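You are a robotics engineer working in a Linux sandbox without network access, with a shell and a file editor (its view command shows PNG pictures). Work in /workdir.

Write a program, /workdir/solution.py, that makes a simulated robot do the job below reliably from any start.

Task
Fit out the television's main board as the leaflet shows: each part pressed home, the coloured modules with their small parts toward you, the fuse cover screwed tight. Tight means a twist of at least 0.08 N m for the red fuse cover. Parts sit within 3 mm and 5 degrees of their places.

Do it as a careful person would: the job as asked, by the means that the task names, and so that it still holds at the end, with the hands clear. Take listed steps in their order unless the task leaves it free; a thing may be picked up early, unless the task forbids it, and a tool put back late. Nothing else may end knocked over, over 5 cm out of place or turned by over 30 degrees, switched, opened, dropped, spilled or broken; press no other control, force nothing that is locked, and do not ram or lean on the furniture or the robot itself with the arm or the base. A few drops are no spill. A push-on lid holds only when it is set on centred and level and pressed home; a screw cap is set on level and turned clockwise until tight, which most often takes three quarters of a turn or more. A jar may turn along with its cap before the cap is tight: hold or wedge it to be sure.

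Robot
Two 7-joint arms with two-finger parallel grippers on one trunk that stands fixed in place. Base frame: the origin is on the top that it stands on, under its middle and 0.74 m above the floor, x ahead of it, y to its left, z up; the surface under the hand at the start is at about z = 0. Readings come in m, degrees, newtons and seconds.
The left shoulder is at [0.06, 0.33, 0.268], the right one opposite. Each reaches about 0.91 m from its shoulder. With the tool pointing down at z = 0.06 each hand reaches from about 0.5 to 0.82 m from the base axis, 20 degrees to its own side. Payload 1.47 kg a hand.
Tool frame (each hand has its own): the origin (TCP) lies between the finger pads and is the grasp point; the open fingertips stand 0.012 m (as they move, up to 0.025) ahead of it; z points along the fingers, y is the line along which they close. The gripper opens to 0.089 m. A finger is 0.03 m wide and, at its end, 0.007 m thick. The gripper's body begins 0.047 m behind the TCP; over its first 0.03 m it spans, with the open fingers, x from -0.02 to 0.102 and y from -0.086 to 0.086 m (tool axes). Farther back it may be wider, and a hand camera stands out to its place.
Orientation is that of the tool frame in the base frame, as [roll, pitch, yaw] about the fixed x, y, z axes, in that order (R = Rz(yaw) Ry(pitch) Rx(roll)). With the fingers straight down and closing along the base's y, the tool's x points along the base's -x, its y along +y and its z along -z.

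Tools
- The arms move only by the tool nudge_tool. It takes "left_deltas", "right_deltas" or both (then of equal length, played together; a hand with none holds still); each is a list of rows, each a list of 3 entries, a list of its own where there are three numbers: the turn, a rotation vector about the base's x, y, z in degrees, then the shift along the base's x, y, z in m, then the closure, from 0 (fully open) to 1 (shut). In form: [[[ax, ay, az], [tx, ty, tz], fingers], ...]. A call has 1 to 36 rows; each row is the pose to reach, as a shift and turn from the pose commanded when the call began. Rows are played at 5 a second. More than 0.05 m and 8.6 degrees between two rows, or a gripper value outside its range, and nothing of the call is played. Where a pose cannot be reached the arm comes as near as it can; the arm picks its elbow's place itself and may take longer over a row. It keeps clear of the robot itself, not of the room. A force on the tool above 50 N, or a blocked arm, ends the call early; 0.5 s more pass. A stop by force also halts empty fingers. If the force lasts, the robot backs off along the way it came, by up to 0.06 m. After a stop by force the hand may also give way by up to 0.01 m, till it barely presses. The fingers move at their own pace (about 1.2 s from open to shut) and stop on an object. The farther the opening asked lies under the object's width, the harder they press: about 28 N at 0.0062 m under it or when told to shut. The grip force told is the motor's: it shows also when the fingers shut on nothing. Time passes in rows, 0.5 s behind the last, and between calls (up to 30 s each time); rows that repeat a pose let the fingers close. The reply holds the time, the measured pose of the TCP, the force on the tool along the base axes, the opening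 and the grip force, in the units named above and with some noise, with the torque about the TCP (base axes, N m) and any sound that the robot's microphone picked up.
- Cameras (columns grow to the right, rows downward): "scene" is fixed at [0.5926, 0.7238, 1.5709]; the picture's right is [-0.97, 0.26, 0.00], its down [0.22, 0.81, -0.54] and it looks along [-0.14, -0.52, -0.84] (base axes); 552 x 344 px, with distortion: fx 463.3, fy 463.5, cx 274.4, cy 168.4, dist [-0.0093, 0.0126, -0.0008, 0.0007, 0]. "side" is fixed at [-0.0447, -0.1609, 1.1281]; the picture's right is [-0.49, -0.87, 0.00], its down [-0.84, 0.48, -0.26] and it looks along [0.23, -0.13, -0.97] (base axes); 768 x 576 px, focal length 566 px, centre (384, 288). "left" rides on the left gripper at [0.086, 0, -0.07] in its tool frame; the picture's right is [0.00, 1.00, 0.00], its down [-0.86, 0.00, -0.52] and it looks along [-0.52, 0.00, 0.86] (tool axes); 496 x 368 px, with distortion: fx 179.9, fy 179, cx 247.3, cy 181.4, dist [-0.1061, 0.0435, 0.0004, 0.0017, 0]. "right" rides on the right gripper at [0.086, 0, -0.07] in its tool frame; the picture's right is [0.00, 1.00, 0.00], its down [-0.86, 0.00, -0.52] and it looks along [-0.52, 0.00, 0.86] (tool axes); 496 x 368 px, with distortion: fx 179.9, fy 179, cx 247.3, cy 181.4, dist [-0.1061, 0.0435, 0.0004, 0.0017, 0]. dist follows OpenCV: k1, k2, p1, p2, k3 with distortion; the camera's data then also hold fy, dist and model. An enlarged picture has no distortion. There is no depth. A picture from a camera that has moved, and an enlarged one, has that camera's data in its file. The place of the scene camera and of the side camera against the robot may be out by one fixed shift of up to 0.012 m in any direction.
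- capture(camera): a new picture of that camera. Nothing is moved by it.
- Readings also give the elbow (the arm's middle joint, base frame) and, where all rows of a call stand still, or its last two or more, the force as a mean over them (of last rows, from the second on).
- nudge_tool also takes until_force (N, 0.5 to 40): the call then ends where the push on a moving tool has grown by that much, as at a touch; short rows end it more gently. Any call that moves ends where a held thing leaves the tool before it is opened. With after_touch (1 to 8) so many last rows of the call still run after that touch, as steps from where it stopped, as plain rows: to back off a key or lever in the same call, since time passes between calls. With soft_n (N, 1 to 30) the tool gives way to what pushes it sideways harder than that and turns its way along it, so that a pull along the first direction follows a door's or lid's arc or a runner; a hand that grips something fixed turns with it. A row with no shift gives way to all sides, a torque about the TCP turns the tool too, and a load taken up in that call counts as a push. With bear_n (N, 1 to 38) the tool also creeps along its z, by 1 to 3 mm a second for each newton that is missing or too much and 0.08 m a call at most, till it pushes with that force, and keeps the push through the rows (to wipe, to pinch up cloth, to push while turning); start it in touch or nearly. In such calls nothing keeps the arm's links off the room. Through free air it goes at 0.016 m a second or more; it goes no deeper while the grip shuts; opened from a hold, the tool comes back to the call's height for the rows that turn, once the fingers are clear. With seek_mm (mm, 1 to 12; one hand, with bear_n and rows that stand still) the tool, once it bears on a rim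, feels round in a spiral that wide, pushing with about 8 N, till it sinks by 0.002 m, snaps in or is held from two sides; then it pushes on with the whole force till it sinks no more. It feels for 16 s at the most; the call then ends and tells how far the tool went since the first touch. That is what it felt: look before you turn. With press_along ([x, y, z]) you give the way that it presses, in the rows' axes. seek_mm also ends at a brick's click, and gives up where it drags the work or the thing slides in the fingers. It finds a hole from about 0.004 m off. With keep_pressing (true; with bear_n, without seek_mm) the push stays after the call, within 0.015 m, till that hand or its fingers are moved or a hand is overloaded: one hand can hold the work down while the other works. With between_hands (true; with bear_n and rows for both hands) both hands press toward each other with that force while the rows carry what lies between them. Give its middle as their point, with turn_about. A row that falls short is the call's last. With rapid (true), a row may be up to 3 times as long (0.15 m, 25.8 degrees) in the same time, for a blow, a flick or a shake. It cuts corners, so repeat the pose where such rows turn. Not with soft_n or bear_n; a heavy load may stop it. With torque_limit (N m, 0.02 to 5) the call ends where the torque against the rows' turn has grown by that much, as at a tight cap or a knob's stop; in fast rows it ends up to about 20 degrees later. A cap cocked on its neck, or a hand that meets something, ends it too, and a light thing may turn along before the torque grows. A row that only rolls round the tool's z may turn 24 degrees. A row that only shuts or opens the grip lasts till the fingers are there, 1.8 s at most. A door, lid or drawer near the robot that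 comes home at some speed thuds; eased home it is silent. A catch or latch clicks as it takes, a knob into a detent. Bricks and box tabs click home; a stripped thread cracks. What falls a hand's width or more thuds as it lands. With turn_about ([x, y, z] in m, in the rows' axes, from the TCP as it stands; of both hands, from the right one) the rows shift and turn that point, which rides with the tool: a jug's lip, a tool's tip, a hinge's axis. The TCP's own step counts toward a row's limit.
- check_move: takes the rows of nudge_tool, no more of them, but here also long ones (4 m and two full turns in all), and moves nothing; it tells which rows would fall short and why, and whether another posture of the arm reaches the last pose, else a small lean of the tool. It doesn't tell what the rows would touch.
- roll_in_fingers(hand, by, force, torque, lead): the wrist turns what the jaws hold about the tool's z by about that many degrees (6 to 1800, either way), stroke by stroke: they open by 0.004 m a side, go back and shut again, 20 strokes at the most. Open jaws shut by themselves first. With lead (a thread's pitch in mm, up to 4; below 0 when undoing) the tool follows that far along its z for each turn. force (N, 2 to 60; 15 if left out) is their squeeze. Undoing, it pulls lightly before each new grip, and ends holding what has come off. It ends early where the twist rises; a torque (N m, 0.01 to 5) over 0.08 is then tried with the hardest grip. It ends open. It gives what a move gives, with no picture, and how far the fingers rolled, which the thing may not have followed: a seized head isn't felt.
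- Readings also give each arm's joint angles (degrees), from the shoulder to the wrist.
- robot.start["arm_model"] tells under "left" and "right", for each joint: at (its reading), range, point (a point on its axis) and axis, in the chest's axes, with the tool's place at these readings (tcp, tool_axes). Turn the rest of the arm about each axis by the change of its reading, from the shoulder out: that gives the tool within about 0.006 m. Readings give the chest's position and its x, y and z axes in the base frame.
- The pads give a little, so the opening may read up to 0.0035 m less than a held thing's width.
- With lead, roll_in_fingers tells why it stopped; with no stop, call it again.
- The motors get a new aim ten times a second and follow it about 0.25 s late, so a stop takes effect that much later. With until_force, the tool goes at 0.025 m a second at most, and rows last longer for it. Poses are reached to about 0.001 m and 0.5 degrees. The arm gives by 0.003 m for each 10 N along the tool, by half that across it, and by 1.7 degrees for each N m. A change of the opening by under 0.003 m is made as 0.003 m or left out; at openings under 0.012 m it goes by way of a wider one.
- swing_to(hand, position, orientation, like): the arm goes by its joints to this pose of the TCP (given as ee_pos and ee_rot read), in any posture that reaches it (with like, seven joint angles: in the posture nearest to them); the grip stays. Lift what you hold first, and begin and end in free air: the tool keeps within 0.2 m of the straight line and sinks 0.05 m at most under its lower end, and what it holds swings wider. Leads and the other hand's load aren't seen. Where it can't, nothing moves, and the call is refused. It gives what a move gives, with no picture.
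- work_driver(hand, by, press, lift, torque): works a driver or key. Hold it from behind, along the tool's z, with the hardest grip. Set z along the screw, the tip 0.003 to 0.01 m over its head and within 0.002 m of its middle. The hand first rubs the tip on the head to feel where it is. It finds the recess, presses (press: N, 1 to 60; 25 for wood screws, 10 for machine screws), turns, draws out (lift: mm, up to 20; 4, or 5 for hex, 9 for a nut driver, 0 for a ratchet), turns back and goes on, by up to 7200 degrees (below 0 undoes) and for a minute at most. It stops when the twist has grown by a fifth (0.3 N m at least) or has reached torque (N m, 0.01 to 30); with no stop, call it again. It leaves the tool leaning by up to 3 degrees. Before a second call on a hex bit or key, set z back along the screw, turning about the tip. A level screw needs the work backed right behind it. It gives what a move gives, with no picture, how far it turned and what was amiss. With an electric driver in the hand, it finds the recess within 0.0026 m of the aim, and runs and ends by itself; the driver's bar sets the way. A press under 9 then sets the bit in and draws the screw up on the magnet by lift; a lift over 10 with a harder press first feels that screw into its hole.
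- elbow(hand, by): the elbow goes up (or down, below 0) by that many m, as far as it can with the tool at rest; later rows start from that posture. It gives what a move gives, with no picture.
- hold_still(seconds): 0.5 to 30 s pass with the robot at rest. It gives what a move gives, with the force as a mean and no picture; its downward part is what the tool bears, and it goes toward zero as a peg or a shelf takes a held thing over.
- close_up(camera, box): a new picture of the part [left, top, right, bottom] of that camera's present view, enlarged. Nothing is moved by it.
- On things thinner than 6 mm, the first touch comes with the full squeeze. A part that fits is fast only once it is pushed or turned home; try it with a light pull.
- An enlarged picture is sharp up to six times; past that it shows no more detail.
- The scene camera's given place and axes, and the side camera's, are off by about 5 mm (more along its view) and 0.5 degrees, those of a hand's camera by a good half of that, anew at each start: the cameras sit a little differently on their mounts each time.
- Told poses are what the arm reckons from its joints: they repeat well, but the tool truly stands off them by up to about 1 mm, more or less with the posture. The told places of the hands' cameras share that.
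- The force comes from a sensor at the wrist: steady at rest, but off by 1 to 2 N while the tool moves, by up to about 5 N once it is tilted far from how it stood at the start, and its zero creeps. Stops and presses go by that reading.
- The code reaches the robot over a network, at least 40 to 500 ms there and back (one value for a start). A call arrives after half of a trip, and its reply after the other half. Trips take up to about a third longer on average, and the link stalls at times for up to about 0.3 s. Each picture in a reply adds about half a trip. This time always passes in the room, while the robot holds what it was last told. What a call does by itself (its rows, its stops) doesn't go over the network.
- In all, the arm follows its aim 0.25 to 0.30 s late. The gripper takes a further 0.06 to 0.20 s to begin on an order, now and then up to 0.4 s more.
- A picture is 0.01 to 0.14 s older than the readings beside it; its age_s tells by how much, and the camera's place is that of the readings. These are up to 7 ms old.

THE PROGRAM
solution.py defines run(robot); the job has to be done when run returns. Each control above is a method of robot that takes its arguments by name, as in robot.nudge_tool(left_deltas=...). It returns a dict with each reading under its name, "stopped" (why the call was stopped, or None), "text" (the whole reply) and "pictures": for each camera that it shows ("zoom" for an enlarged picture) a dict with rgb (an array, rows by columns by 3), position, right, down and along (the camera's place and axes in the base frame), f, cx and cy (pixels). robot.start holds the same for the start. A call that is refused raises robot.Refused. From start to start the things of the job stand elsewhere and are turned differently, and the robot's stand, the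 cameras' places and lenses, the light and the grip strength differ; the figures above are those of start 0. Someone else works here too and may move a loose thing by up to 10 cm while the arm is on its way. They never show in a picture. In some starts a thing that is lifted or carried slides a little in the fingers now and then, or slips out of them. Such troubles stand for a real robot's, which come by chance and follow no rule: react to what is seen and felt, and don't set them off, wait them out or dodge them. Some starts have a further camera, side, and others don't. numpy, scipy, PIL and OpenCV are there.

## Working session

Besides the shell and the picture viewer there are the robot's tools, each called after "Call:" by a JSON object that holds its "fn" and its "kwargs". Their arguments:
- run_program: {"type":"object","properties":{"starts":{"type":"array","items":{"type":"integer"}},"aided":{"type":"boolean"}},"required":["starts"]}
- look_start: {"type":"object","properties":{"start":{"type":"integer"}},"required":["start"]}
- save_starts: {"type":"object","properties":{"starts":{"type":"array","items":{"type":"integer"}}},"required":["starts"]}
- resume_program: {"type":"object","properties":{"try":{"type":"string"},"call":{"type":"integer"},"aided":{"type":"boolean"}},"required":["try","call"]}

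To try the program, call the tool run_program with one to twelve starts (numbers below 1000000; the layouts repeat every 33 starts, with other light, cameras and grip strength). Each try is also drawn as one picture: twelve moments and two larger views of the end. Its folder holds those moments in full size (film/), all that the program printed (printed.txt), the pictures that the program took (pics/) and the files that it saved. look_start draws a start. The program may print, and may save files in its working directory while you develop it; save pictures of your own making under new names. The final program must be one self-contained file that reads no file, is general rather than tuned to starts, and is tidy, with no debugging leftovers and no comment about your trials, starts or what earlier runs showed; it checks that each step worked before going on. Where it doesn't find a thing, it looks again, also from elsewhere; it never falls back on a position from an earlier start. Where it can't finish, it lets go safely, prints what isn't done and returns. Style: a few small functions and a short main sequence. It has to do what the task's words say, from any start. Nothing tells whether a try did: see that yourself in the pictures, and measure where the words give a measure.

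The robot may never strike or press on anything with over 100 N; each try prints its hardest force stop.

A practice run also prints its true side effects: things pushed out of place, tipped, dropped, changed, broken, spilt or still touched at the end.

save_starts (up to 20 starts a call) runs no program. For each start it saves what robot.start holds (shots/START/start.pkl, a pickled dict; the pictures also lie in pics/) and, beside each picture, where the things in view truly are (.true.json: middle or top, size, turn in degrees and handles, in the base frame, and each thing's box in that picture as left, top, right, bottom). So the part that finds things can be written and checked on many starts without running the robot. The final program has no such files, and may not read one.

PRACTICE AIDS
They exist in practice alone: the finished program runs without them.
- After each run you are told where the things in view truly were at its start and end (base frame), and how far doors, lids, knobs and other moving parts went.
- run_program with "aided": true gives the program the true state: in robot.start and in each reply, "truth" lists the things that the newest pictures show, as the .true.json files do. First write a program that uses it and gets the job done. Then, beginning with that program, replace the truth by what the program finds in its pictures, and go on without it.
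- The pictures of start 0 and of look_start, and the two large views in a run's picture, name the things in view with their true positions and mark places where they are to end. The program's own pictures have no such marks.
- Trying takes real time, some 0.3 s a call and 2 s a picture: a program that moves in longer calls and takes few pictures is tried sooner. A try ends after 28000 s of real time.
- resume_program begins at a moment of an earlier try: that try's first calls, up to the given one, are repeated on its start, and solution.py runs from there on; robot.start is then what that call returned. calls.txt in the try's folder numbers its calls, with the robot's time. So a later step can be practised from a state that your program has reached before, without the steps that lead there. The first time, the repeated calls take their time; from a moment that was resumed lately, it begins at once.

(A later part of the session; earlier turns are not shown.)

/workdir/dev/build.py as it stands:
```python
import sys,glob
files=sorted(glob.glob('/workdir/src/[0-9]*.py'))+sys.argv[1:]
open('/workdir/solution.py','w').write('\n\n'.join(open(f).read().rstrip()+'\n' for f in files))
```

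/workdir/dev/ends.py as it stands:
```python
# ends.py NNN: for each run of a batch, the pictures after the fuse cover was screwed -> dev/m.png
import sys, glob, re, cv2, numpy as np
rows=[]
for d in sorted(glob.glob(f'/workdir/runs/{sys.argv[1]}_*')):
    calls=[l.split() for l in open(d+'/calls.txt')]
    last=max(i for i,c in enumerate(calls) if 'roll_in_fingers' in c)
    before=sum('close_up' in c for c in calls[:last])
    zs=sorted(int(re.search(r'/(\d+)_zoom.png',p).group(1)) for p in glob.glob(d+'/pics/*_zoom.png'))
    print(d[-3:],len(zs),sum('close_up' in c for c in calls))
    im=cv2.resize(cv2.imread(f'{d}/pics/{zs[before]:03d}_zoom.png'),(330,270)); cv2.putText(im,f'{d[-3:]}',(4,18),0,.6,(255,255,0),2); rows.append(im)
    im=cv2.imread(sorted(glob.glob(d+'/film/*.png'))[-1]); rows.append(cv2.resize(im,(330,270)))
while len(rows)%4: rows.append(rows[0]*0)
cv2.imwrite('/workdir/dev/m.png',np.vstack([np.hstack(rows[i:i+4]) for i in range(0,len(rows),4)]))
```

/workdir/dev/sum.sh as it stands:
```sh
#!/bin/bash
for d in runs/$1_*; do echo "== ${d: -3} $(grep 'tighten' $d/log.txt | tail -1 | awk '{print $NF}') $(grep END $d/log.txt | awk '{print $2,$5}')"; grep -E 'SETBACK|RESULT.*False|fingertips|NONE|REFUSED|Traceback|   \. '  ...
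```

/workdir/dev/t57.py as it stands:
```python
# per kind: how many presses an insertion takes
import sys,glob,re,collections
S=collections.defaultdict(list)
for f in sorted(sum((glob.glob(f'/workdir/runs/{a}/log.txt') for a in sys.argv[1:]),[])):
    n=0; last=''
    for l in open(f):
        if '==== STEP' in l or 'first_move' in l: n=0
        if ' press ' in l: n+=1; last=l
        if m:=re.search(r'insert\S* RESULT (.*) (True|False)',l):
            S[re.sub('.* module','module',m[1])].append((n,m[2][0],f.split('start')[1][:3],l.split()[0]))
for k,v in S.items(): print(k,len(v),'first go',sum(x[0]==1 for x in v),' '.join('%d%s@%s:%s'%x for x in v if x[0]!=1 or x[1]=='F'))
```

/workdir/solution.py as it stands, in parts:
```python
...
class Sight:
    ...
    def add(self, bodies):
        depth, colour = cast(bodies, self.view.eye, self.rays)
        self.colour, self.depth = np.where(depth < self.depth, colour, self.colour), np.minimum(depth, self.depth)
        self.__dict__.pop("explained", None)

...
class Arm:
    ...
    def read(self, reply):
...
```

```bash
cd /workdir && export OMP_NUM_THREADS=1 OPENBLAS_NUM_THREADS=1 && bash dev/sum.sh 040; cat runs/040_*/printed.txt; python3 dev/t70.py '040*' | head -40; python3 dev/ends.py 040
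```

```text
== 497 True 3207 2992
 492 755 insert(6s) RESULT red module False
1061 1653 SETBACK the capacitor slipped out of the fingers
1437 2283 SETBACK the left arm didn't arrive: None
1815 2936 SETBACK the power transformer slipped out of the fingers
1853 2995 SETBACK the power transformer slipped out of the fingers
== 504 True 3307 3008
 448 740 . nudge_tool stopped in row 3 (right hand): the force on the tool passed its limit at 50 N (the readings are from after t
1671 2826 SETBACK the fuse cover isn't where it was
== 505 True 3002 2741
 452 734 . nudge_tool stopped in row 3 (left hand): the force on the tool passed its limit at 50 N (the readings are from after th
 671 1092 insert(3s) RESULT heat sink False
 697 1131 press_with_fingertips True
 852 1392 . nudge_tool stopped in row 3 (left hand): the force on the tool passed its limit at 50 N (the readings are from after t
== 506 True 3033 2791
 881 1377 SETBACK the shield can slipped out of the fingers
 976 1536 SETBACK the left arm can't get there: no clear way
1208 1992 SETBACK the tuner slipped out of the fingers
1450 2390 SETBACK the relay slipped out of the fingers
== 507 True 3052 2802
 568 922 SETBACK the heat sink isn't where it was
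 789 1280 insert(4s) RESULT heat sink False
 813 1316 press_with_fingertips True
== 508 True 2921 2777
 977 1502 SETBACK the capacitor slipped out of the fingers
1133 1796 SETBACK the capacitor isn't where it was
1426 2251 SETBACK the relay slipped out of the fingers
1716 2788 SETBACK the power transformer slipped out of the fingers
== 509 True 2953 2719
 530 848 SETBACK the heat sink slipped out of the fingers
 617 992 SETBACK the left hand fell short
 655 1053 SETBACK the heat sink isn't where it was
1105 1858 SETBACK the capacitor slipped out of the fingers
1604 2787 SETBACK the power transformer slipped out of the fingers
== 510 True 2798 2692
 482 708 insert(5s) RESULT red module False
1124 1745 SETBACK the right arm can't get there: no clear way
module 42 first go 39 4F@497:492 12T@504:1022 4F@510:482
flyback transformer 8 first go 8 
heat sink 16 first go 14 2F@505:671 2F@507:789
shield can 16 first go 15 2T@504:1115
capacitor 16 first go 16 
tuner 8 first go 8 
relay 16 first go 15 2T@507:1518
fuse 8 first go 6 3T@497:1732 2T@509:1521
power transformer 8 first go 8 
nudge power tra 040497 z 108 moved   0 lands   3 [  36 -495]
nudge tuner     040506 z  70 moved   0 lands   5 [-190   58]
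nudge heat sink 040509 z  78 moved   1 lands   7 [ 127 -402]
nudge power tra 040508 z 104 moved   0 lands  13 [ 134 -402]
nudge relay     040506 z 110 moved   0 lands  61 [-141  -42]
swing power tra 040497 z 122 moved  26 lands  16 [  73 -505]
swing capacitor 040497 z 144 moved  53 lands  41 [  54 -231]
swing capacitor 040509 z 110 moved  47 lands  66 [ 102 -305]
swing capacitor 040508 z 113 moved  32 lands  86 [-255  -63]
swing shield ca 040506 z 171 moved  46 lands 108 [-229  178]
swing power tra 040509 z 124 moved  33 lands 117 [  94 -377]
swing relay     040508 z 149 moved  49 lands 316 [-216  180]
040_start497 
040_start504 
040_start505 1659n:l-1(o58) 1660n:l-1(o44)
040_start506 562n:l1(o46) 563n:l2(o32)
040_start507 
040_start508 
040_start509 
040_start510 
497 317 317
504 284 284
505 276 276
506 293 293
507 288 288
508 301 301
509 279 279
510 282 282
```

View /workdir/dev/m.png

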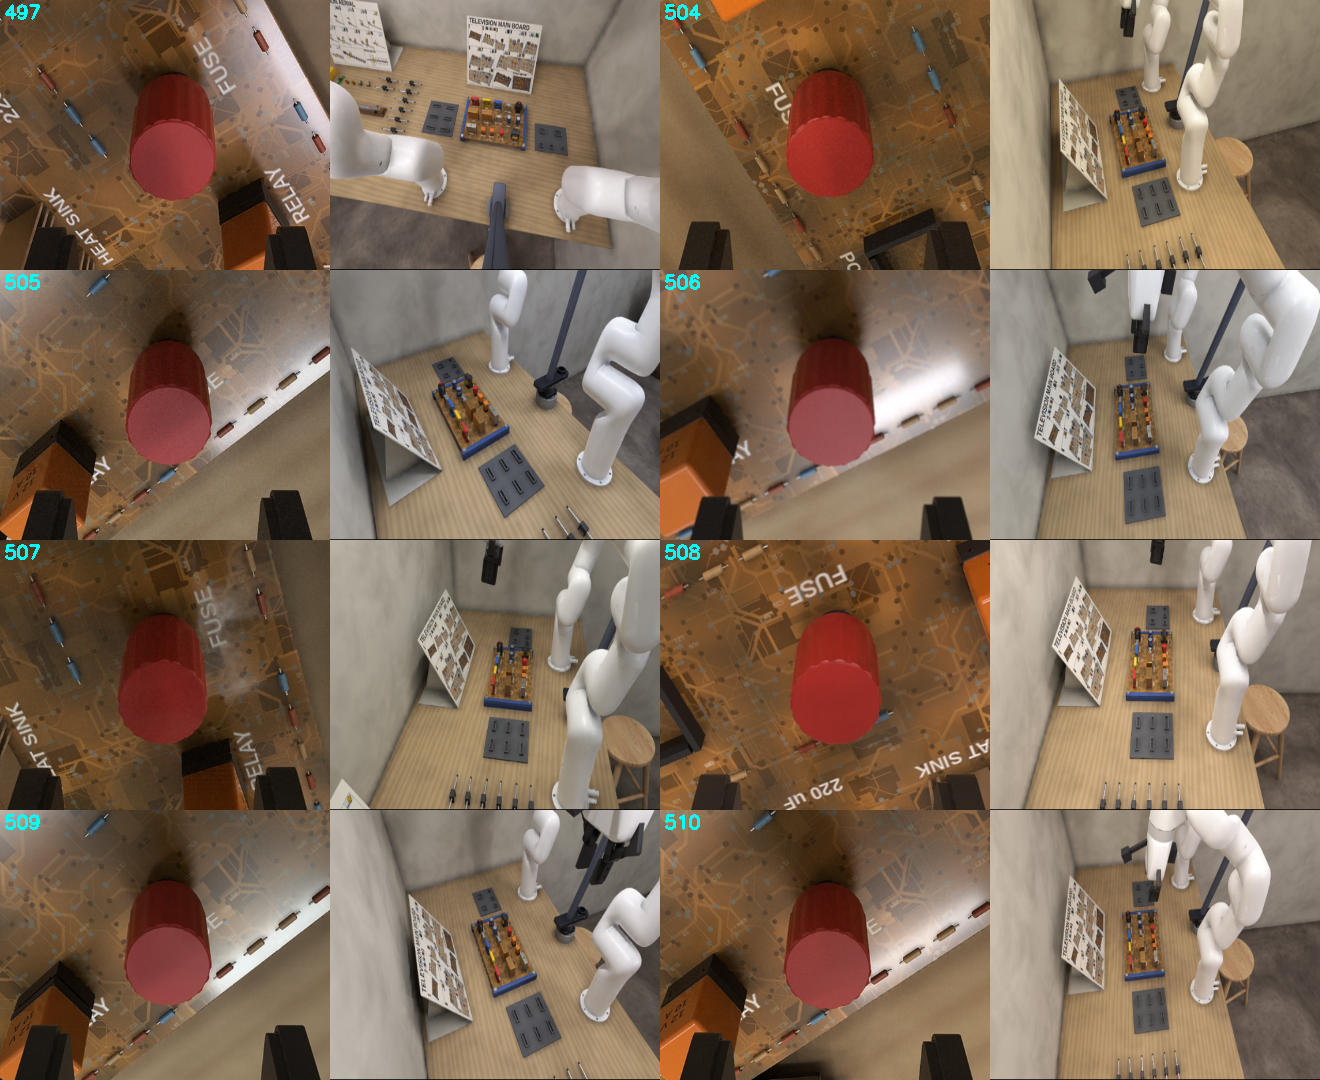

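```bash
cd /workdir && export OMP_NUM_THREADS=1 OPENBLAS_NUM_THREADS=1 && python3 dev/t64.py 040_start497 1432-1442; echo; python3 dev/t64.py 040_start509 610-619; echo; awk '/STEP 2 /,/STEP 3 /' runs/040_start510/log.txt | cut -c1-200 | (head -22; echo ...; tail -14); echo;  awk '$1>=1640 && $1<=1670' runs/040_start505/log.txt | cut -c1-200; cat dev/t70.py
```

```text
1432 swing l [ 496 -184  418] q [  2  31 -76  82  58  61  21] F [0 0 0] o 34.8 {}  
1433 swing l [ 416 -213  388] q [ -1  35 -84  85  59  68  22] F [0 0 0] o 34.8 {}  
1434 swing l [ 342 -224  380] q [ -3  42 -94  87  62  77  21] F [0 0 0] o 34.8 {}  
1435 swing l [ 280 -218  387] q [  -5   48 -105   89   66   86   20] F [1 0 0] o 34.8 {}  
1436 swing l [ 236 -200  405] q [  -7   55 -115   91   69   95   21] F [0 0 0] o 34.8 {}  
1437 swing l [ 212 -174  427] q [  -2   52 -119   94   63   95   23] F [1 0 0] o 34.8 {}  
1438 swing l [ 228 -180  386] q [   2   52 -115   99   64   89   25] F [1 0 0] o 34.8 {}  
1439 swing l [ 238 -184  345] q [   2   54 -112  104   67   86   26] F [1 0 0] o 34.8 {}  
1440 swing l [ 244 -184  304] q [   3   57 -109  109   71   83   26] F [1 0 0] o 34.8 {}  
1441 swing l [ 244 -181  263] q [   4   60 -106  114   75   80   26] F [1 0 0] o 34.8 {}  
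1442 swing l [ 238 -176  223] q [   5   62 -104  119   79   77   27] F [1 0 0] o 34.8 {}  

610 swing r [ 330 -330  619] q [  0 -20   0  68   0 122   0] F [0 0 0] o 88.8 {}  
611 swing l [458  71 496] q [-16  -2  -9  78 -15  94  33] F [0 0 0] o 60.5 {}  
612 swing l [ 382 -186  332] q [-33  16 -16  88 -30  67  66] F [0 0 0] o 60.5 {}  
613 swing l [ 179 -315  142] q [-48  34 -26  99 -44  39  99] F [0 1 0] o 60.5 {}  
614 nudge l [ 179 -315  142] q [-48  34 -26  99 -44  39  99] F [0 0 0] o 88.8 {}  
616 nudge l [ 179 -315  142] q [-48  34 -26  99 -44  39  99] F [0 0 0] o 48.0 {}  
617 nudge l [ 178 -315   99] q [-48  39 -27  99 -45  35 103] F [0 0 0] o 48.0 {}  
618 nudge l [ 178 -315  138] q [-48  35 -27  99 -44  38  99] F [0 0 0] o 48.0 {}  
619 swing l [ 386 -186  327] q [-32  17 -18  88 -29  66  66] F [0 0 0] o 48.0 {}  

 384   567 ==== STEP 2 red module
 393   578 inspect(2s) red modul [347 343  32] ->  [347.  342.5  31.4] z[ -1   0 100] y[  0 100   0]  (red:0.71)
 393   578 first_move left stopovers 0 cost 1.5 lean 1/0 w 12.0 open 26/26 tool [-0. -0. 65.] to [432.  185.9  28.6]
 402   594 take   sup 0.74 0.74 refined [-0.6  0.   0.7  0.5  0.7 -0.2] opening 12.0
 410   605 check_hold   sup 0.46 0.60 change [-4.8  0.   2.7  0.  -2.9 -0.2] z[  0   5 100] 
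 412   608 line_up   sup 0.64 socket [-0.1 -0.3  0.5]
 415   612 touch_down   by [ 0.  -0.1 -8.3] force [-0.2  0.5  0.2] over floor 6.5
 428   629 press   nosnap 3.6:5 3.5:10 3.5:15 3.5:19 3.4:24 2.9:28 2.7:29 2.0:34 1.6:37 -1.6:32 -2.6:35 -3.8:38 -3.7:3 xy [-0.8 -4.6] left [-1.6  0.8  2.7]
 431   636 check_hold   sup 0.42 0.60 change [-0.3  0.2 -2.5 -0.4 -1.6  0. ] z[ -1   3 100] 
 433   638 line_up   sup 0.64 socket [-0.  -0.3  0.4]
 436   643 touch_down   by [ -0.3  -0.2 -12.6] force [0.2 0.2 0.5] over floor 2.3
 445   654 press   nosnap -0.8:6 -0.8:12 -0.8:17 -0.9:23 -0.9:26 -1.1:31 -1.1:33 -1.2:40 -1.2:1 xy [0.1 0.5] left [ 0.3 -0.2  1. ]
 448   661 check_hold   sup 0.53 0.62 change [-0.5  0.1 -0.5 -0.  -0.6 -0.2] z[  0   1 100] 
 450   664 line_up   sup 0.64 socket [-0.1 -0.2  0.5]
 453   668 touch_down   by [ -0.7  -0.3 -13.4] force [-0.1 -0.2  0.1] over floor 2.3
 462   679 press   nosnap -0.7:6 -0.8:11 -0.8:16 -0.8:22 -0.9:27 -0.9:31 -0.9:36 -1.0:40 -1.0:0 xy [0.4 0.1] left [ 0.  -0.3  0.4]
 465   686 check_hold   sup 0.55 0.64 change [ 0.1 -0.3 -0.3  0.3 -0.2 -0.1] z[  1   0 100] 
 467   689 line_up   sup 0.63 socket [-0.1 -0.2  0.7]
 470   694 touch_down   by [  0.7   0.1 -12.7] force [0.1 0.1 0.4] over floor 2.5
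 479   704 press   nosnap -0.6:6 -0.6:12 -0.6:17 -0.6:22 -0.7:27 -0.7:33 -0.7:37 -1.3:39 -1.3:0 xy [-0.8  0.2] left [-0.1  0.   0.4]
 482   708 insert(5s) RESULT red module False
 491   719 inspect(6s) red modul [432 186  53] ->  [432.4 191.4  57.6] z[  1 -24  97] y[ 1 97 24]  (red:0.45 red*:0.50 red:0.66 red:0.65 red:0.56)
...

1640  2824    text  | stops so far: 2, the hardest at 50 N | fingers rolled: 980.0 | strokes: 6
1641  2848    . roll_in_fingers the twist at the wrist rose to the torque asked for []
1641  2848    text  | stops so far: 2, the hardest at 50 N | fingers rolled: 86.0 | strokes: 3 | stopped: the twist at the wrist rose to the torque asked for
1644  2851 looks_seated   True sup 0.63 misfit [0.4 0.8 0.3] 
1644  2851 tighten(7s) RESULT fuse cover True
1644  2851 ==== STEP 17 power transformer
1651  2861 inspect(2s) power tra [ 507 -276   19] ->  [ 507.3 -275.5   19.4] z[ 69 -72  -1] y[-72 -69   0]  (pow:0.77)
1651  2861 first_move right stopovers 1 cost 2.8 lean 15/75 w 44.0 open 58/58 tool [24.8  0.  38.9] to [ 169.7 -179.     0. ]
1660  2880 take   sup 0.73 0.73 refined [-0.2 -0.1 -0.  -0.1 -0.3  0. ] opening 43.9
# t70.py runs: least gaps of hand (as open as it read) and links to wall / leaflet / stand at every call; side forces at rest
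from core import *
import re,glob
for d in sorted(sum((glob.glob(f'runs/{a}') for a in sys.argv[1:]),[])):
    L=open(d+'/log.txt').read(); b=np.array(re.findall(r'calibrate.*board \[(.*?)\]',L)[-1].split(),float); board=pose(b[:3]*MM)@turn(Z,b[5])
    lf=board@pose(np.array(re.search(r'leaflet \[(.*?)\]',L)[1].split(),float)*MM)@LEAFLET_LEAN
    G=dict(wall=Obstacles([(WALLS,board)],[]),rods=Obstacles([(SURROUNDS[2:],board)],[]),leaf=Obstacles([(LEAFLET,lf)],[]),stand=Obstacles([(STAND,np.eye(4))],MAST))
    f=open(d+'/rec.pkl','rb'); n=-1; out=[]
    while True:
        try: name,kw,r=pickle.load(f); n+=1
        except EOFError: break
        if name in('close_up','start') or isinstance(r,str): continue
        s=kw.get('hand') or ('left' if 'left_deltas' in kw else 'right')
        q=np.array(r[s+'_joint angles'])*SENSE[s]; T=tool_pose(s,q); hand=hand_balls(round(min(max(r[s+'_opening'],0),WIDEST),3))
        c=arm_balls(s,q[None],np.empty((0,4)))
        for k,o in G.items():
            g=o.hand_gaps([T],hand)[0]; l=o.gaps(c[:,LINK_OF>=2],LINK_BALLS[LINK_OF>=2,3])[0]
            if g<2*MM: out.append('%d%s:%s%.0f(o%.0f)'%(n,name[0],k[0],g*1e3,r[s+'_opening']*1e3))
            if l<2*MM: out.append('%d%s:LINK%s%.0f'%(n,name[0],k[0],l*1e3))
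        if name=='swing_to' and np.linalg.norm(r[s+'_contact_force'])>8: out.append('%d:F%.0f'%(n,np.linalg.norm(r[s+'_contact_force'])))
    print(d[5:],' '.join(out[:24]))
```

```bash
cd /workdir && python3 dev/build.py && cp solution.py dev/final_041.py && md5sum solution.py && wc -l solution.py && awk 'length>120' solution.py | wc -l && grep -n 'print(\|open(\|truth\|pickle\|TODO\|start [0-9]' solution.py; python3 - <<'EOF'
import ast,re
s=open('/workdir/solution.py').read(); t=ast.parse(s); names=set()
for n in ast.walk(t):
    if isinstance(n,(ast.FunctionDef,ast.ClassDef)): names.add(n.name)
for n in t.body:
    if isinstance(n,ast.Assign):
        for x in n.targets: names|={y.id for y in ast.walk(x) if isinstance(y,ast.Name)}
    if isinstance(n,(ast.Import,ast.ImportFrom)): names|={(a.asname or a.name) for a in n.names}
print('unused:',[n for n in names if len(re.findall(r'\b'+n+r'\b',s))<2 and not n.startswith('__')])
EOF
tail -16 solution.py
```

```text
474a3cfcb55cb858e64b4f9862f81b12  solution.py
2084 solution.py
0
2081:        print(f"Stopped: {setback}. Not fitted: {', '.join(kind.name for kind, _ in steps)}.")
unused: ['run']
    raise trouble


def run(robot):
    cell, steps = Cell(robot), list(STEPS)
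    try:
        get_bearings(cell)
        while steps:
            kind, at = steps[0]
            install(cell, kind, cell.board @ pose(np.r_[at, kind.seat] * MM))
            steps.pop(0)
    except Setback as setback:
        print(f"Stopped: {setback}. Not fitted: {', '.join(kind.name for kind, _ in steps)}.")
    for arm in cell.arms:
        with suppress(Setback):
            cell.park(arm)
```

Call:
{"fn": "run_program", "kwargs": {"starts": [511,512,513,514,515,516,517,518]}}

```text
start 511: the program ran to its end; ended at 2913 s after 1802 calls; force stops 0; side effects: none; picture: runs/041_start511/film.png
truly, at the start (base frame, m): long fuse middle [0.287, -0.325, 0.022], turned -90.0 degrees; copper shield can middle [0.464, 0.287, 0.027], turned 130.0 degrees; copper shield can middle [0.554, 0.453, 0.027], turned 49.0 degrees; red plug-in module middle [0.347, 0.342, 0.032], turned -90.0 degrees; yellow plug-in module middle [0.287, 0.428, 0.032], turned -90.0 degrees; blue plug-in module middle [0.407, 0.428, 0.032], turned -90.0 degrees; green plug-in module middle [0.407, 0.342, 0.032], turned -90.0 degrees; white plug-in module middle [0.347, 0.428, 0.032], turned -90.0 degrees; tuner module middle [0.15, 0.227, 0.009], turned -138.0 degrees; orange relay middle [0.501, 0.009, 0.009], turned -157.0 degrees; orange relay middle [0.204, 0.065, 0.009], turned 124.0 degrees; flyback transformer middle [0.529, -0.155, 0.016], turned 35.0 degrees; power transformer middle [0.188, -0.351, 0.018], turned 166.0 degrees; smoothing capacitor middle [0.501, 0.145, 0.012], turned -55.0 degrees; smoothing capacitor middle [0.636, -0.253, 0.012], turned -176.0 degrees; heat sink middle [0.46, -0.246, 0.009], turned -123.0 degrees
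truly, at the end (base frame, m): long fuse middle [0.294, 0.015, 0.046], turned -58.0 degrees; copper shield can middle [0.365, 0.105, 0.055], turned 90.0 degrees; copper shield can middle [0.365, 0.182, 0.055], turned 90.0 degrees; red plug-in module middle [0.432, 0.185, 0.054], turned -90.0 degrees; yellow plug-in module middle [0.432, 0.118, 0.054], turned -90.0 degrees; blue plug-in module middle [0.432, 0.051, 0.054], turned -91.0 degrees; green plug-in module middle [0.365, 0.182, 0.054], turned -90.0 degrees; white plug-in module middle [0.365, 0.105, 0.054], turned -90.0 degrees; tuner module middle [0.294, 0.18, 0.053], turned 90.0 degrees; orange relay middle [0.294, 0.068, 0.047], turned -90.0 degrees; orange relay middle [0.294, 0.115, 0.047], turned -90.0 degrees; flyback transformer middle [0.432, -0.068, 0.059], turned 90.0 degrees; power transformer middle [0.294, -0.058, 0.052], turned -90.0 degrees; smoothing capacitor middle [0.365, -0.018, 0.049], turned -24.0 degrees; smoothing capacitor middle [0.365, -0.07, 0.049], turned 32.0 degrees; heat sink middle [0.432, -0.01, 0.045], turned 90.0 degrees

start 512: the program ran to its end; ended at 3289 s after 2064 calls; force stops 0; side effects: none; picture: runs/041_start512/film.png
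truly, at the start (base frame, m): long fuse middle [0.287, -0.325, 0.022], turned -90.0 degrees; copper shield can middle [0.5, 0.169, 0.027], turned 44.0 degrees; copper shield can middle [0.603, 0.306, 0.027], turned 145.0 degrees; red plug-in module middle [0.347, 0.342, 0.032], turned -90.0 degrees; yellow plug-in module middle [0.287, 0.428, 0.032], turned -90.0 degrees; blue plug-in module middle [0.407, 0.428, 0.032], turned -90.0 degrees; green plug-in module middle [0.407, 0.342, 0.032], turned -90.0 degrees; white plug-in module middle [0.347, 0.428, 0.032], turned -90.0 degrees; tuner module middle [0.149, 0.214, 0.009], turned -76.0 degrees; orange relay middle [0.487, 0.092, 0.009], turned -97.0 degrees; orange relay middle [0.493, -0.235, 0.009], turned -95.0 degrees; flyback transformer middle [0.188, -0.049, 0.016], turned -81.0 degrees; power transformer middle [0.131, -0.134, 0.018], turned 1.0 degrees; smoothing capacitor middle [0.413, -0.167, 0.012], turned -24.0 degrees; smoothing capacitor middle [0.381, -0.437, 0.012], turned -73.0 degrees; heat sink middle [0.296, -0.415, 0.009], turned -176.0 degrees
truly, at the end (base frame, m): long fuse middle [0.294, 0.015, 0.046], turned -20.0 degrees; copper shield can middle [0.365, 0.105, 0.055], turned 90.0 degrees; copper shield can middle [0.365, 0.182, 0.055], turned 90.0 degrees; red plug-in module middle [0.432, 0.185, 0.054], turned -90.0 degrees; yellow plug-in module middle [0.432, 0.118, 0.054], turned -90.0 degrees; blue plug-in module middle [0.432, 0.051, 0.054], turned -90.0 degrees; green plug-in module middle [0.365, 0.182, 0.054], turned -90.0 degrees; white plug-in module middle [0.365, 0.105, 0.054], turned -90.0 degrees; tuner module middle [0.294, 0.181, 0.053], turned -90.0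 degrees; orange relay middle [0.294, 0.115, 0.047], turned 90.0 degrees; orange relay middle [0.294, 0.068, 0.047], turned -90.0 degrees; flyback transformer middle [0.432, -0.068, 0.059], turned -90.0 degrees; power transformer middle [0.294, -0.058, 0.052], turned -90.0 degrees; smoothing capacitor middle [0.365, -0.018, 0.049], turned -119.0 degrees; smoothing capacitor middle [0.365, -0.07, 0.049], turned 94.0 degrees; heat sink middle [0.365, 0.038, 0.045], turned -90.0 degrees

start 513: the program ran to its end; ended at 2729 s after 1671 calls; force stops 1, the hardest at 50 N; side effects: none; picture: runs/041_start513/film.png
truly, at the start (base frame, m): long fuse middle [0.287, -0.325, 0.022], turned -90.0 degrees; copper shield can middle [0.642, 0.371, 0.027], turned -135.0 degrees; copper shield can middle [0.507, 0.315, 0.027], turned 15.0 degrees; red plug-in module middle [0.347, 0.342, 0.032], turned -90.0 degrees; yellow plug-in module middle [0.287, 0.428, 0.032], turned -90.0 degrees; blue plug-in module middle [0.407, 0.428, 0.032], turned -90.0 degrees; green plug-in module middle [0.407, 0.342, 0.032], turned -90.0 degrees; white plug-in module middle [0.347, 0.428, 0.032], turned -90.0 degrees; tuner module middle [0.432, 0.269, 0.009], turned -174.0 degrees; orange relay middle [0.488, 0.035, 0.009], turned 65.0 degrees; orange relay middle [0.44, -0.22, 0.009], turned 91.0 degrees; flyback transformer middle [0.143, -0.006, 0.016], turned -46.0 degrees; power transformer middle [0.654, -0.219, 0.018], turned 37.0 degrees; smoothing capacitor middle [0.498, -0.126, 0.012], turned 148.0 degrees; smoothing capacitor middle [0.238, -0.307, 0.012], turned 136.0 degrees; heat sink middle [0.484, 0.163, 0.009], turned -83.0 degrees
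truly, at the end (base frame, m): long fuse middle [0.294, 0.015, 0.046], turned -73.0 degrees; copper shield can middle [0.365, 0.182, 0.055], turned -90.0 degrees; copper shield can middle [0.365, 0.105, 0.055], turned 90.0 degrees; red plug-in module middle [0.432, 0.186, 0.054], turned -90.0 degrees; yellow plug-in module middle [0.432, 0.118, 0.054], turned -90.0 degrees; blue plug-in module middle [0.432, 0.051, 0.054], turned -90.0 degrees; green plug-in module middle [0.365, 0.182, 0.054], turned -89.0 degrees; white plug-in module middle [0.365, 0.105, 0.054], turned -90.0 degrees; tuner module middle [0.294, 0.18, 0.053], turned 90.0 degrees; orange relay middle [0.294, 0.116, 0.047], turned 90.0 degrees; orange relay middle [0.294, 0.068, 0.047], turned 90.0 degrees; flyback transformer middle [0.433, -0.068, 0.059], turned 90.0 degrees; power transformer middle [0.294, -0.058, 0.052], turned 89.0 degrees; smoothing capacitor middle [0.365, -0.018, 0.049], turned -88.0 degrees; smoothing capacitor middle [0.365, -0.07, 0.049], turned -60.0 degrees; heat sink middle [0.432, -0.01, 0.045], turned -90.0 degrees

start 514: the program ran to its end; ended at 3570 s after 1750 calls; force stops 0; side effects: none; picture: runs/041_start514/film.png
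truly, at the start (base frame, m): long fuse middle [0.287, -0.325, 0.022], turned -90.0 degrees; copper shield can middle [0.304, 0.508, 0.027], turned 41.0 degrees; copper shield can middle [0.201, 0.359, 0.027], turned 173.0 degrees; red plug-in module middle [0.347, 0.342, 0.032], turned -90.0 degrees; yellow plug-in module middle [0.287, 0.428, 0.032], turned -90.0 degrees; blue plug-in module middle [0.407, 0.428, 0.032], turned -90.0 degrees; green plug-in module middle [0.407, 0.342, 0.032], turned -90.0 degrees; white plug-in module middle [0.347, 0.428, 0.032], turned -90.0 degrees; tuner module middle [0.623, 0.425, 0.009], turned 163.0 degrees; orange relay middle [0.218, 0.14, 0.009], turned 30.0 degrees; orange relay middle [0.495, -0.269, 0.009], turned 10.0 degrees; flyback transformer middle [0.114, -0.117, 0.016], turned 59.0 degrees; power transformer middle [0.163, -0.258, 0.018], turned 66.0 degrees; smoothing capacitor middle [0.277, -0.146, 0.012], turned -164.0 degrees; smoothing capacitor middle [0.49, 0.076, 0.012], turned -157.0 degrees; heat sink middle [0.526, -0.152, 0.009], turned -175.0 degrees
truly, at the end (base frame, m): long fuse middle [0.294, 0.015, 0.046], turned -63.0 degrees; copper shield can middle [0.365, 0.182, 0.055], turned -90.0 degrees; copper shield can middle [0.365, 0.105, 0.055], turned 90.0 degrees; red plug-in module middle [0.432, 0.186, 0.054], turned -90.0 degrees; yellow plug-in module middle [0.432, 0.118, 0.054], turned -89.0 degrees; blue plug-in module middle [0.432, 0.051, 0.054], turned -90.0 degrees; green plug-in module middle [0.365, 0.182, 0.054], turned -90.0 degrees; white plug-in module middle [0.365, 0.105, 0.054], turned -90.0 degrees; tuner module middle [0.294, 0.18, 0.053], turned -90.0 degrees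; orange relay middle [0.294, 0.115, 0.047], turned -90.0 degrees; orange relay middle [0.294, 0.068, 0.047], turned 90.0 degrees; flyback transformer middle [0.432, -0.068, 0.059], turned -90.0 degrees; power transformer middle [0.294, -0.058, 0.052], turned -90.0 degrees; smoothing capacitor middle [0.365, -0.018, 0.049], turned -1.0 degrees; smoothing capacitor middle [0.365, -0.07, 0.049], turned -90.0 degrees; heat sink middle [0.432, -0.01, 0.045], turned 91.0 degrees

start 515: the program ran to its end; ended at 3989 s after 2048 calls; force stops 0; side effects: none; picture: runs/041_start515/film.png
truly, at the start (base frame, m): long fuse middle [0.287, -0.325, 0.022], turned -90.0 degrees; copper shield can middle [0.534, 0.465, 0.027], turned -22.0 degrees; copper shield can middle [0.504, 0.392, 0.027], turned -30.0 degrees; red plug-in module middle [0.347, 0.342, 0.032], turned -90.0 degrees; yellow plug-in module middle [0.287, 0.428, 0.032], turned -90.0 degrees; blue plug-in module middle [0.407, 0.428, 0.032], turned -90.0 degrees; green plug-in module middle [0.407, 0.342, 0.032], turned -90.0 degrees; white plug-in module middle [0.347, 0.428, 0.032], turned -90.0 degrees; tuner module middle [0.21, 0.145, 0.009], turned 112.0 degrees; orange relay middle [0.194, -0.095, 0.009], turned 22.0 degrees; orange relay middle [0.155, 0.028, 0.009], turned -81.0 degrees; flyback transformer middle [0.422, -0.292, 0.016], turned 122.0 degrees; power transformer middle [0.228, -0.45, 0.018], turned -135.0 degrees; smoothing capacitor middle [0.35, -0.406, 0.012], turned 44.0 degrees; smoothing capacitor middle [0.352, -0.162, 0.012], turned 83.0 degrees; heat sink middle [0.493, -0.217, 0.009], turned -47.0 degrees
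truly, at the end (base frame, m): long fuse middle [0.294, 0.015, 0.046], turned -62.0 degrees; copper shield can middle [0.365, 0.182, 0.055], turned -90.0 degrees; copper shield can middle [0.365, 0.105, 0.055], turned -90.0 degrees; red plug-in module middle [0.432, 0.185, 0.054], turned -90.0 degrees; yellow plug-in module middle [0.432, 0.118, 0.054], turned -90.0 degrees; blue plug-in module middle [0.432, 0.051, 0.054], turned -90.0 degrees; green plug-in module middle [0.365, 0.182, 0.054], turned -90.0 degrees; white plug-in module middle [0.365, 0.105, 0.054], turned -90.0 degrees; tuner module middle [0.293, 0.18, 0.053], turned 90.0 degrees; orange relay middle [0.294, 0.068, 0.047], turned -90.0 degrees; orange relay middle [0.294, 0.115, 0.047], turned -90.0 degrees; flyback transformer middle [0.432, -0.068, 0.059], turned 90.0 degrees; power transformer middle [0.294, -0.058, 0.052], turned 90.0 degrees; smoothing capacitor middle [0.365, -0.07, 0.049], turned 77.0 degrees; smoothing capacitor middle [0.365, -0.018, 0.049], turned -60.0 degrees; heat sink middle [0.432, -0.01, 0.045], turned 90.0 degrees

start 516: the program ran to its end; ended at 2931 s after 1768 calls; force stops 0; side effects: none; picture: runs/041_start516/film.png
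truly, at the start (base frame, m): long fuse middle [0.287, -0.625, 0.022], turned -90.0 degrees; copper shield can middle [0.519, -0.146, 0.027], turned 98.0 degrees; copper shield can middle [0.484, -0.036, 0.027], turned 167.0 degrees; red plug-in module middle [0.347, 0.042, 0.032], turned -90.0 degrees; yellow plug-in module middle [0.287, 0.128, 0.032], turned -90.0 degrees; blue plug-in module middle [0.407, 0.128, 0.032], turned -90.0 degrees; green plug-in module middle [0.407, 0.042, 0.032], turned -90.0 degrees; white plug-in module middle [0.347, 0.128, 0.032], turned -90.0 degrees; tuner module middle [0.273, -0.01, 0.014], turned -42.0 degrees; orange relay middle [0.234, -0.734, 0.009], turned -143.0 degrees; orange relay middle [0.142, -0.471, 0.009], turned 166.0 degrees; flyback transformer middle [0.49, -0.302, 0.016], turned -177.0 degrees; power transformer middle [0.461, -0.588, 0.018], turned -131.0 degrees; smoothing capacitor middle [0.382, -0.671, 0.012], turned -73.0 degrees; smoothing capacitor middle [0.516, -0.461, 0.012], turned 175.0 degrees; heat sink middle [0.529, -0.38, 0.009], turned -166.0 degrees
truly, at the end (base frame, m): long fuse middle [0.294, -0.285, 0.046], turned -33.0 degrees; copper shield can middle [0.365, -0.195, 0.055], turned 90.0 degrees; copper shield can middle [0.365, -0.118, 0.055], turned 90.0 degrees; red plug-in module middle [0.432, -0.114, 0.054], turned -90.0 degrees; yellow plug-in module middle [0.432, -0.182, 0.054], turned -90.0 degrees; blue plug-in module middle [0.432, -0.249, 0.054], turned -90.0 degrees; green plug-in module middle [0.365, -0.118, 0.054], turned -90.0 degrees; white plug-in module middle [0.365, -0.195, 0.054], turned -90.0 degrees; tuner module middle [0.294, -0.12, 0.053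], turned -90.0 degrees; orange relay middle [0.294, -0.232, 0.047], turned -90.0 degrees; orange relay middle [0.294, -0.185, 0.047], turned 90.0 degrees; flyback transformer middle [0.432, -0.368, 0.059], turned 90.0 degrees; power transformer middle [0.294, -0.358, 0.052], turned -90.0 degrees; smoothing capacitor middle [0.365, -0.37, 0.049], turned -58.0 degrees; smoothing capacitor middle [0.365, -0.318, 0.049], turned -60.0 degrees; heat sink middle [0.432, -0.31, 0.045], turned 90.0 degrees

start 517: the program ran to its end; ended at 3109 s after 1874 calls; force stops 1, the hardest at 50 N; side effects: none; picture: runs/041_start517/film.png
truly, at the start (base frame, m): long fuse middle [0.237, -0.475, 0.022], turned -90.0 degrees; copper shield can middle [0.413, 0.305, 0.027], turned 64.0 degrees; copper shield can middle [0.178, 0.193, 0.027], turned -28.0 degrees; red plug-in module middle [0.297, 0.192, 0.032], turned -90.0 degrees; yellow plug-in module middle [0.237, 0.278, 0.032], turned -90.0 degrees; blue plug-in module middle [0.357, 0.278, 0.032], turned -90.0 degrees; green plug-in module middle [0.357, 0.192, 0.032], turned -90.0 degrees; white plug-in module middle [0.297, 0.278, 0.032], turned -90.0 degrees; tuner module middle [0.466, -0.012, 0.009], turned 141.0 degrees; orange relay middle [0.182, 0.009, 0.009], turned -139.0 degrees; orange relay middle [0.131, -0.457, 0.009], turned -71.0 degrees; flyback transformer middle [0.407, -0.43, 0.016], turned -102.0 degrees; power transformer middle [0.553, -0.461, 0.018], turned 91.0 degrees; smoothing capacitor middle [0.246, -0.297, 0.012], turned 77.0 degrees; smoothing capacitor middle [0.447, -0.104, 0.012], turned 22.0 degrees; heat sink middle [0.498, -0.384, 0.009], turned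 -115.0 degrees
truly, at the end (base frame, m): copper shield can middle [0.315, 0.032, 0.055], turned 90.0 degrees; copper shield can middle [0.315, -0.044, 0.055], turned -90.0 degrees; red plug-in module middle [0.382, 0.035, 0.054], turned -90.0 degrees; yellow plug-in module middle [0.382, -0.032, 0.054], turned -90.0 degrees; blue plug-in module middle [0.382, -0.099, 0.054], turned -90.0 degrees; green plug-in module middle [0.315, 0.032, 0.054], turned -90.0 degrees; white plug-in module middle [0.315, -0.045, 0.054], turned -89.0 degrees; tuner module middle [0.244, 0.03, 0.053], turned -91.0 degrees; orange relay middle [0.244, -0.035, 0.047], turned -90.0 degrees; orange relay middle [0.244, -0.081, 0.047], turned 90.0 degrees; flyback transformer middle [0.382, -0.218, 0.059], turned 90.0 degrees; power transformer middle [0.244, -0.207, 0.052], turned 90.0 degrees; smoothing capacitor middle [0.315, -0.168, 0.049], turned -2.0 degrees; smoothing capacitor middle [0.315, -0.22, 0.049], turned -54.0 degrees; heat sink middle [0.315, -0.112, 0.045], turned 90.0 degrees; heat sink middle [0.382, -0.16, 0.045], turned 90.0 degrees

start 518: the program ran to its end; ended at 2689 s after 1653 calls; force stops 2, the hardest at 50 N; side effects: none; picture: runs/041_start518/film.png
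truly, at the start (base frame, m): long fuse middle [0.287, -0.425, 0.022], turned -90.0 degrees; copper shield can middle [0.56, 0.312, 0.027], turned -121.0 degrees; copper shield can middle [0.462, 0.267, 0.027], turned -126.0 degrees; red plug-in module middle [0.347, 0.242, 0.032], turned -90.0 degrees; yellow plug-in module middle [0.287, 0.328, 0.032], turned -90.0 degrees; blue plug-in module middle [0.407, 0.328, 0.032], turned -90.0 degrees; green plug-in module middle [0.407, 0.242, 0.032], turned -90.0 degrees; white plug-in module middle [0.347, 0.328, 0.032], turned -90.0 degrees; tuner module middle [0.649, 0.345, 0.009], turned 62.0 degrees; orange relay middle [0.506, -0.392, 0.009], turned 94.0 degrees; orange relay middle [0.185, -0.076, 0.009], turned 139.0 degrees; flyback transformer middle [0.509, -0.041, 0.016], turned 43.0 degrees; power transformer middle [0.412, -0.265, 0.018], turned 97.0 degrees; smoothing capacitor middle [0.509, -0.461, 0.012], turned -157.0 degrees; smoothing capacitor middle [0.461, -0.339, 0.012], turned 12.0 degrees; heat sink middle [0.504, -0.144, 0.009], turned 116.0 degrees
truly, at the end (base frame, m): long fuse middle [0.294, -0.085, 0.046], turned -30.0 degrees; copper shield can middle [0.365, 0.082, 0.055], turned -90.0 degrees; copper shield can middle [0.365, 0.005, 0.055], turned -90.0 degrees; red plug-in module middle [0.432, 0.085, 0.054], turned -90.0 degrees; yellow plug-in module middle [0.432, 0.018, 0.054], turned -90.0 degrees; blue plug-in module middle [0.432, -0.049, 0.054], turned -90.0 degrees; green plug-in module middle [0.365, 0.082, 0.054], turned -90.0 degrees; white plug-in module middle [0.365, 0.005, 0.054], turned -90.0 degrees; tuner module middle [0.294, 0.081, 0.054], turned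 90.0 degrees; orange relay middle [0.294, -0.032, 0.047], turned -90.0 degrees; orange relay middle [0.294, 0.015, 0.047], turned -90.0 degrees; flyback transformer middle [0.432, -0.168, 0.059], turned 90.0 degrees; power transformer middle [0.294, -0.158, 0.052], turned -90.0 degrees; smoothing capacitor middle [0.365, -0.17, 0.049], turned 64.0 degrees; smoothing capacitor middle [0.365, -0.118, 0.049], turned 4.0 degrees; heat sink middle [0.432, -0.11, 0.045], turned 89.0 degrees
```

```bash
cd /workdir; md5sum solution.py dev/final_041.py; ls runs | tail -12; for f in runs/041_*/printed.txt; do echo "== $f"; cat $f; done; export OMP_NUM_THREADS=1 OPENBLAS_NUM_THREADS=1; python3 dev/ends.py 041
```

```text
474a3cfcb55cb858e64b4f9862f81b12  solution.py
474a3cfcb55cb858e64b4f9862f81b12  dev/final_041.py
040_start507
040_start508
040_start509
040_start510
041_start511
041_start512
041_start513
041_start514
041_start515
041_start516
041_start517
041_start518
== runs/041_start511/printed.txt
== runs/041_start512/printed.txt
== runs/041_start513/printed.txt
== runs/041_start514/printed.txt
== runs/041_start515/printed.txt
== runs/041_start516/printed.txt
== runs/041_start517/printed.txt
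== runs/041_start518/printed.txt
511 281 281
512 312 312
513 271 271
514 283 283
515 330 330
516 280 280
517 294 294
518 266 266
```

View /workdir/dev/m.png

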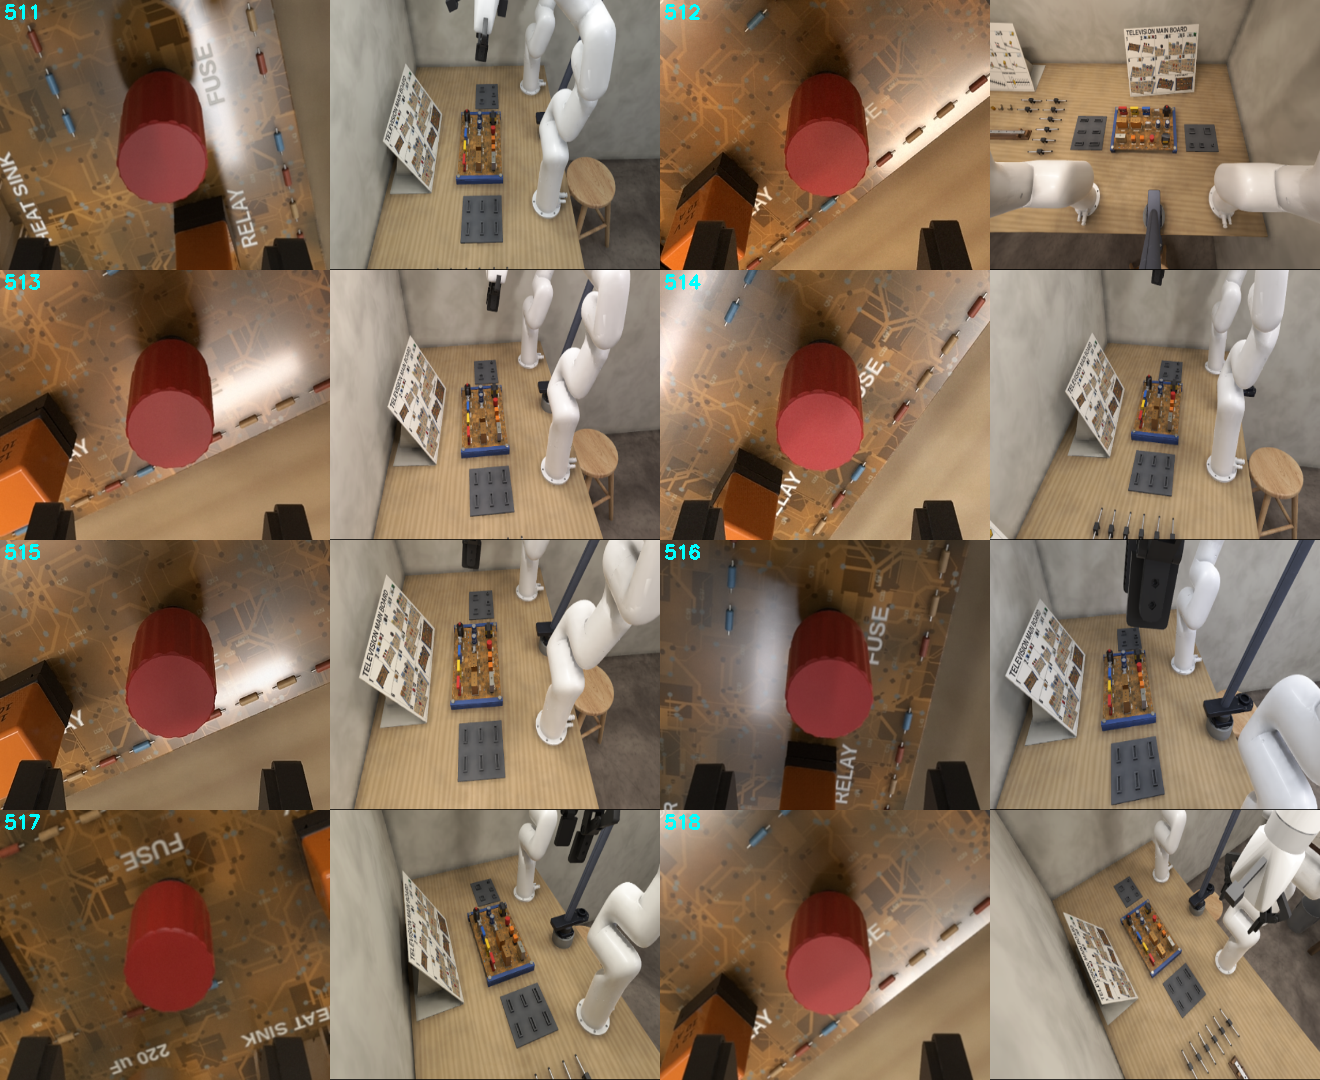

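```bash
cd /workdir; cat dev/ends.py; ls runs/041_start511; tail -8 runs/041_start511/calls.txt | cut -c1-300
```

```text
# ends.py NNN: for each run of a batch, the pictures after the fuse cover was screwed -> dev/m.png
import sys, glob, re, cv2, numpy as np
rows=[]
for d in sorted(glob.glob(f'/workdir/runs/{sys.argv[1]}_*')):
    calls=[l.split() for l in open(d+'/calls.txt')]
    last=max(i for i,c in enumerate(calls) if 'roll_in_fingers' in c)
    before=sum('close_up' in c for c in calls[:last])
    zs=sorted(int(re.search(r'/(\d+)_zoom.png',p).group(1)) for p in glob.glob(d+'/pics/*_zoom.png'))
    print(d[-3:],len(zs),sum('close_up' in c for c in calls))
    im=cv2.resize(cv2.imread(f'{d}/pics/{zs[before]:03d}_zoom.png'),(330,270)); cv2.putText(im,f'{d[-3:]}',(4,18),0,.6,(255,255,0),2); rows.append(im)
    im=cv2.imread(sorted(glob.glob(d+'/film/*.png'))[-1]); rows.append(cv2.resize(im,(330,270)))
while len(rows)%4: rows.append(rows[0]*0)
cv2.imwrite('/workdir/dev/m.png',np.vstack([np.hstack(rows[i:i+4]) for i in range(0,len(rows),4)]))
calls.txt
film
film.png
pics
printed.txt
solution.py
1795 2903.3 s nudge_tool
1796 2904.5 s nudge_tool
1797 2905.7 s nudge_tool
1798 2906.9 s nudge_tool
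1799 2908.1 s nudge_tool
1800 2909.5 s nudge_tool
1801 2911.1 s swing_to
1802 2912.7 s swing_to
```

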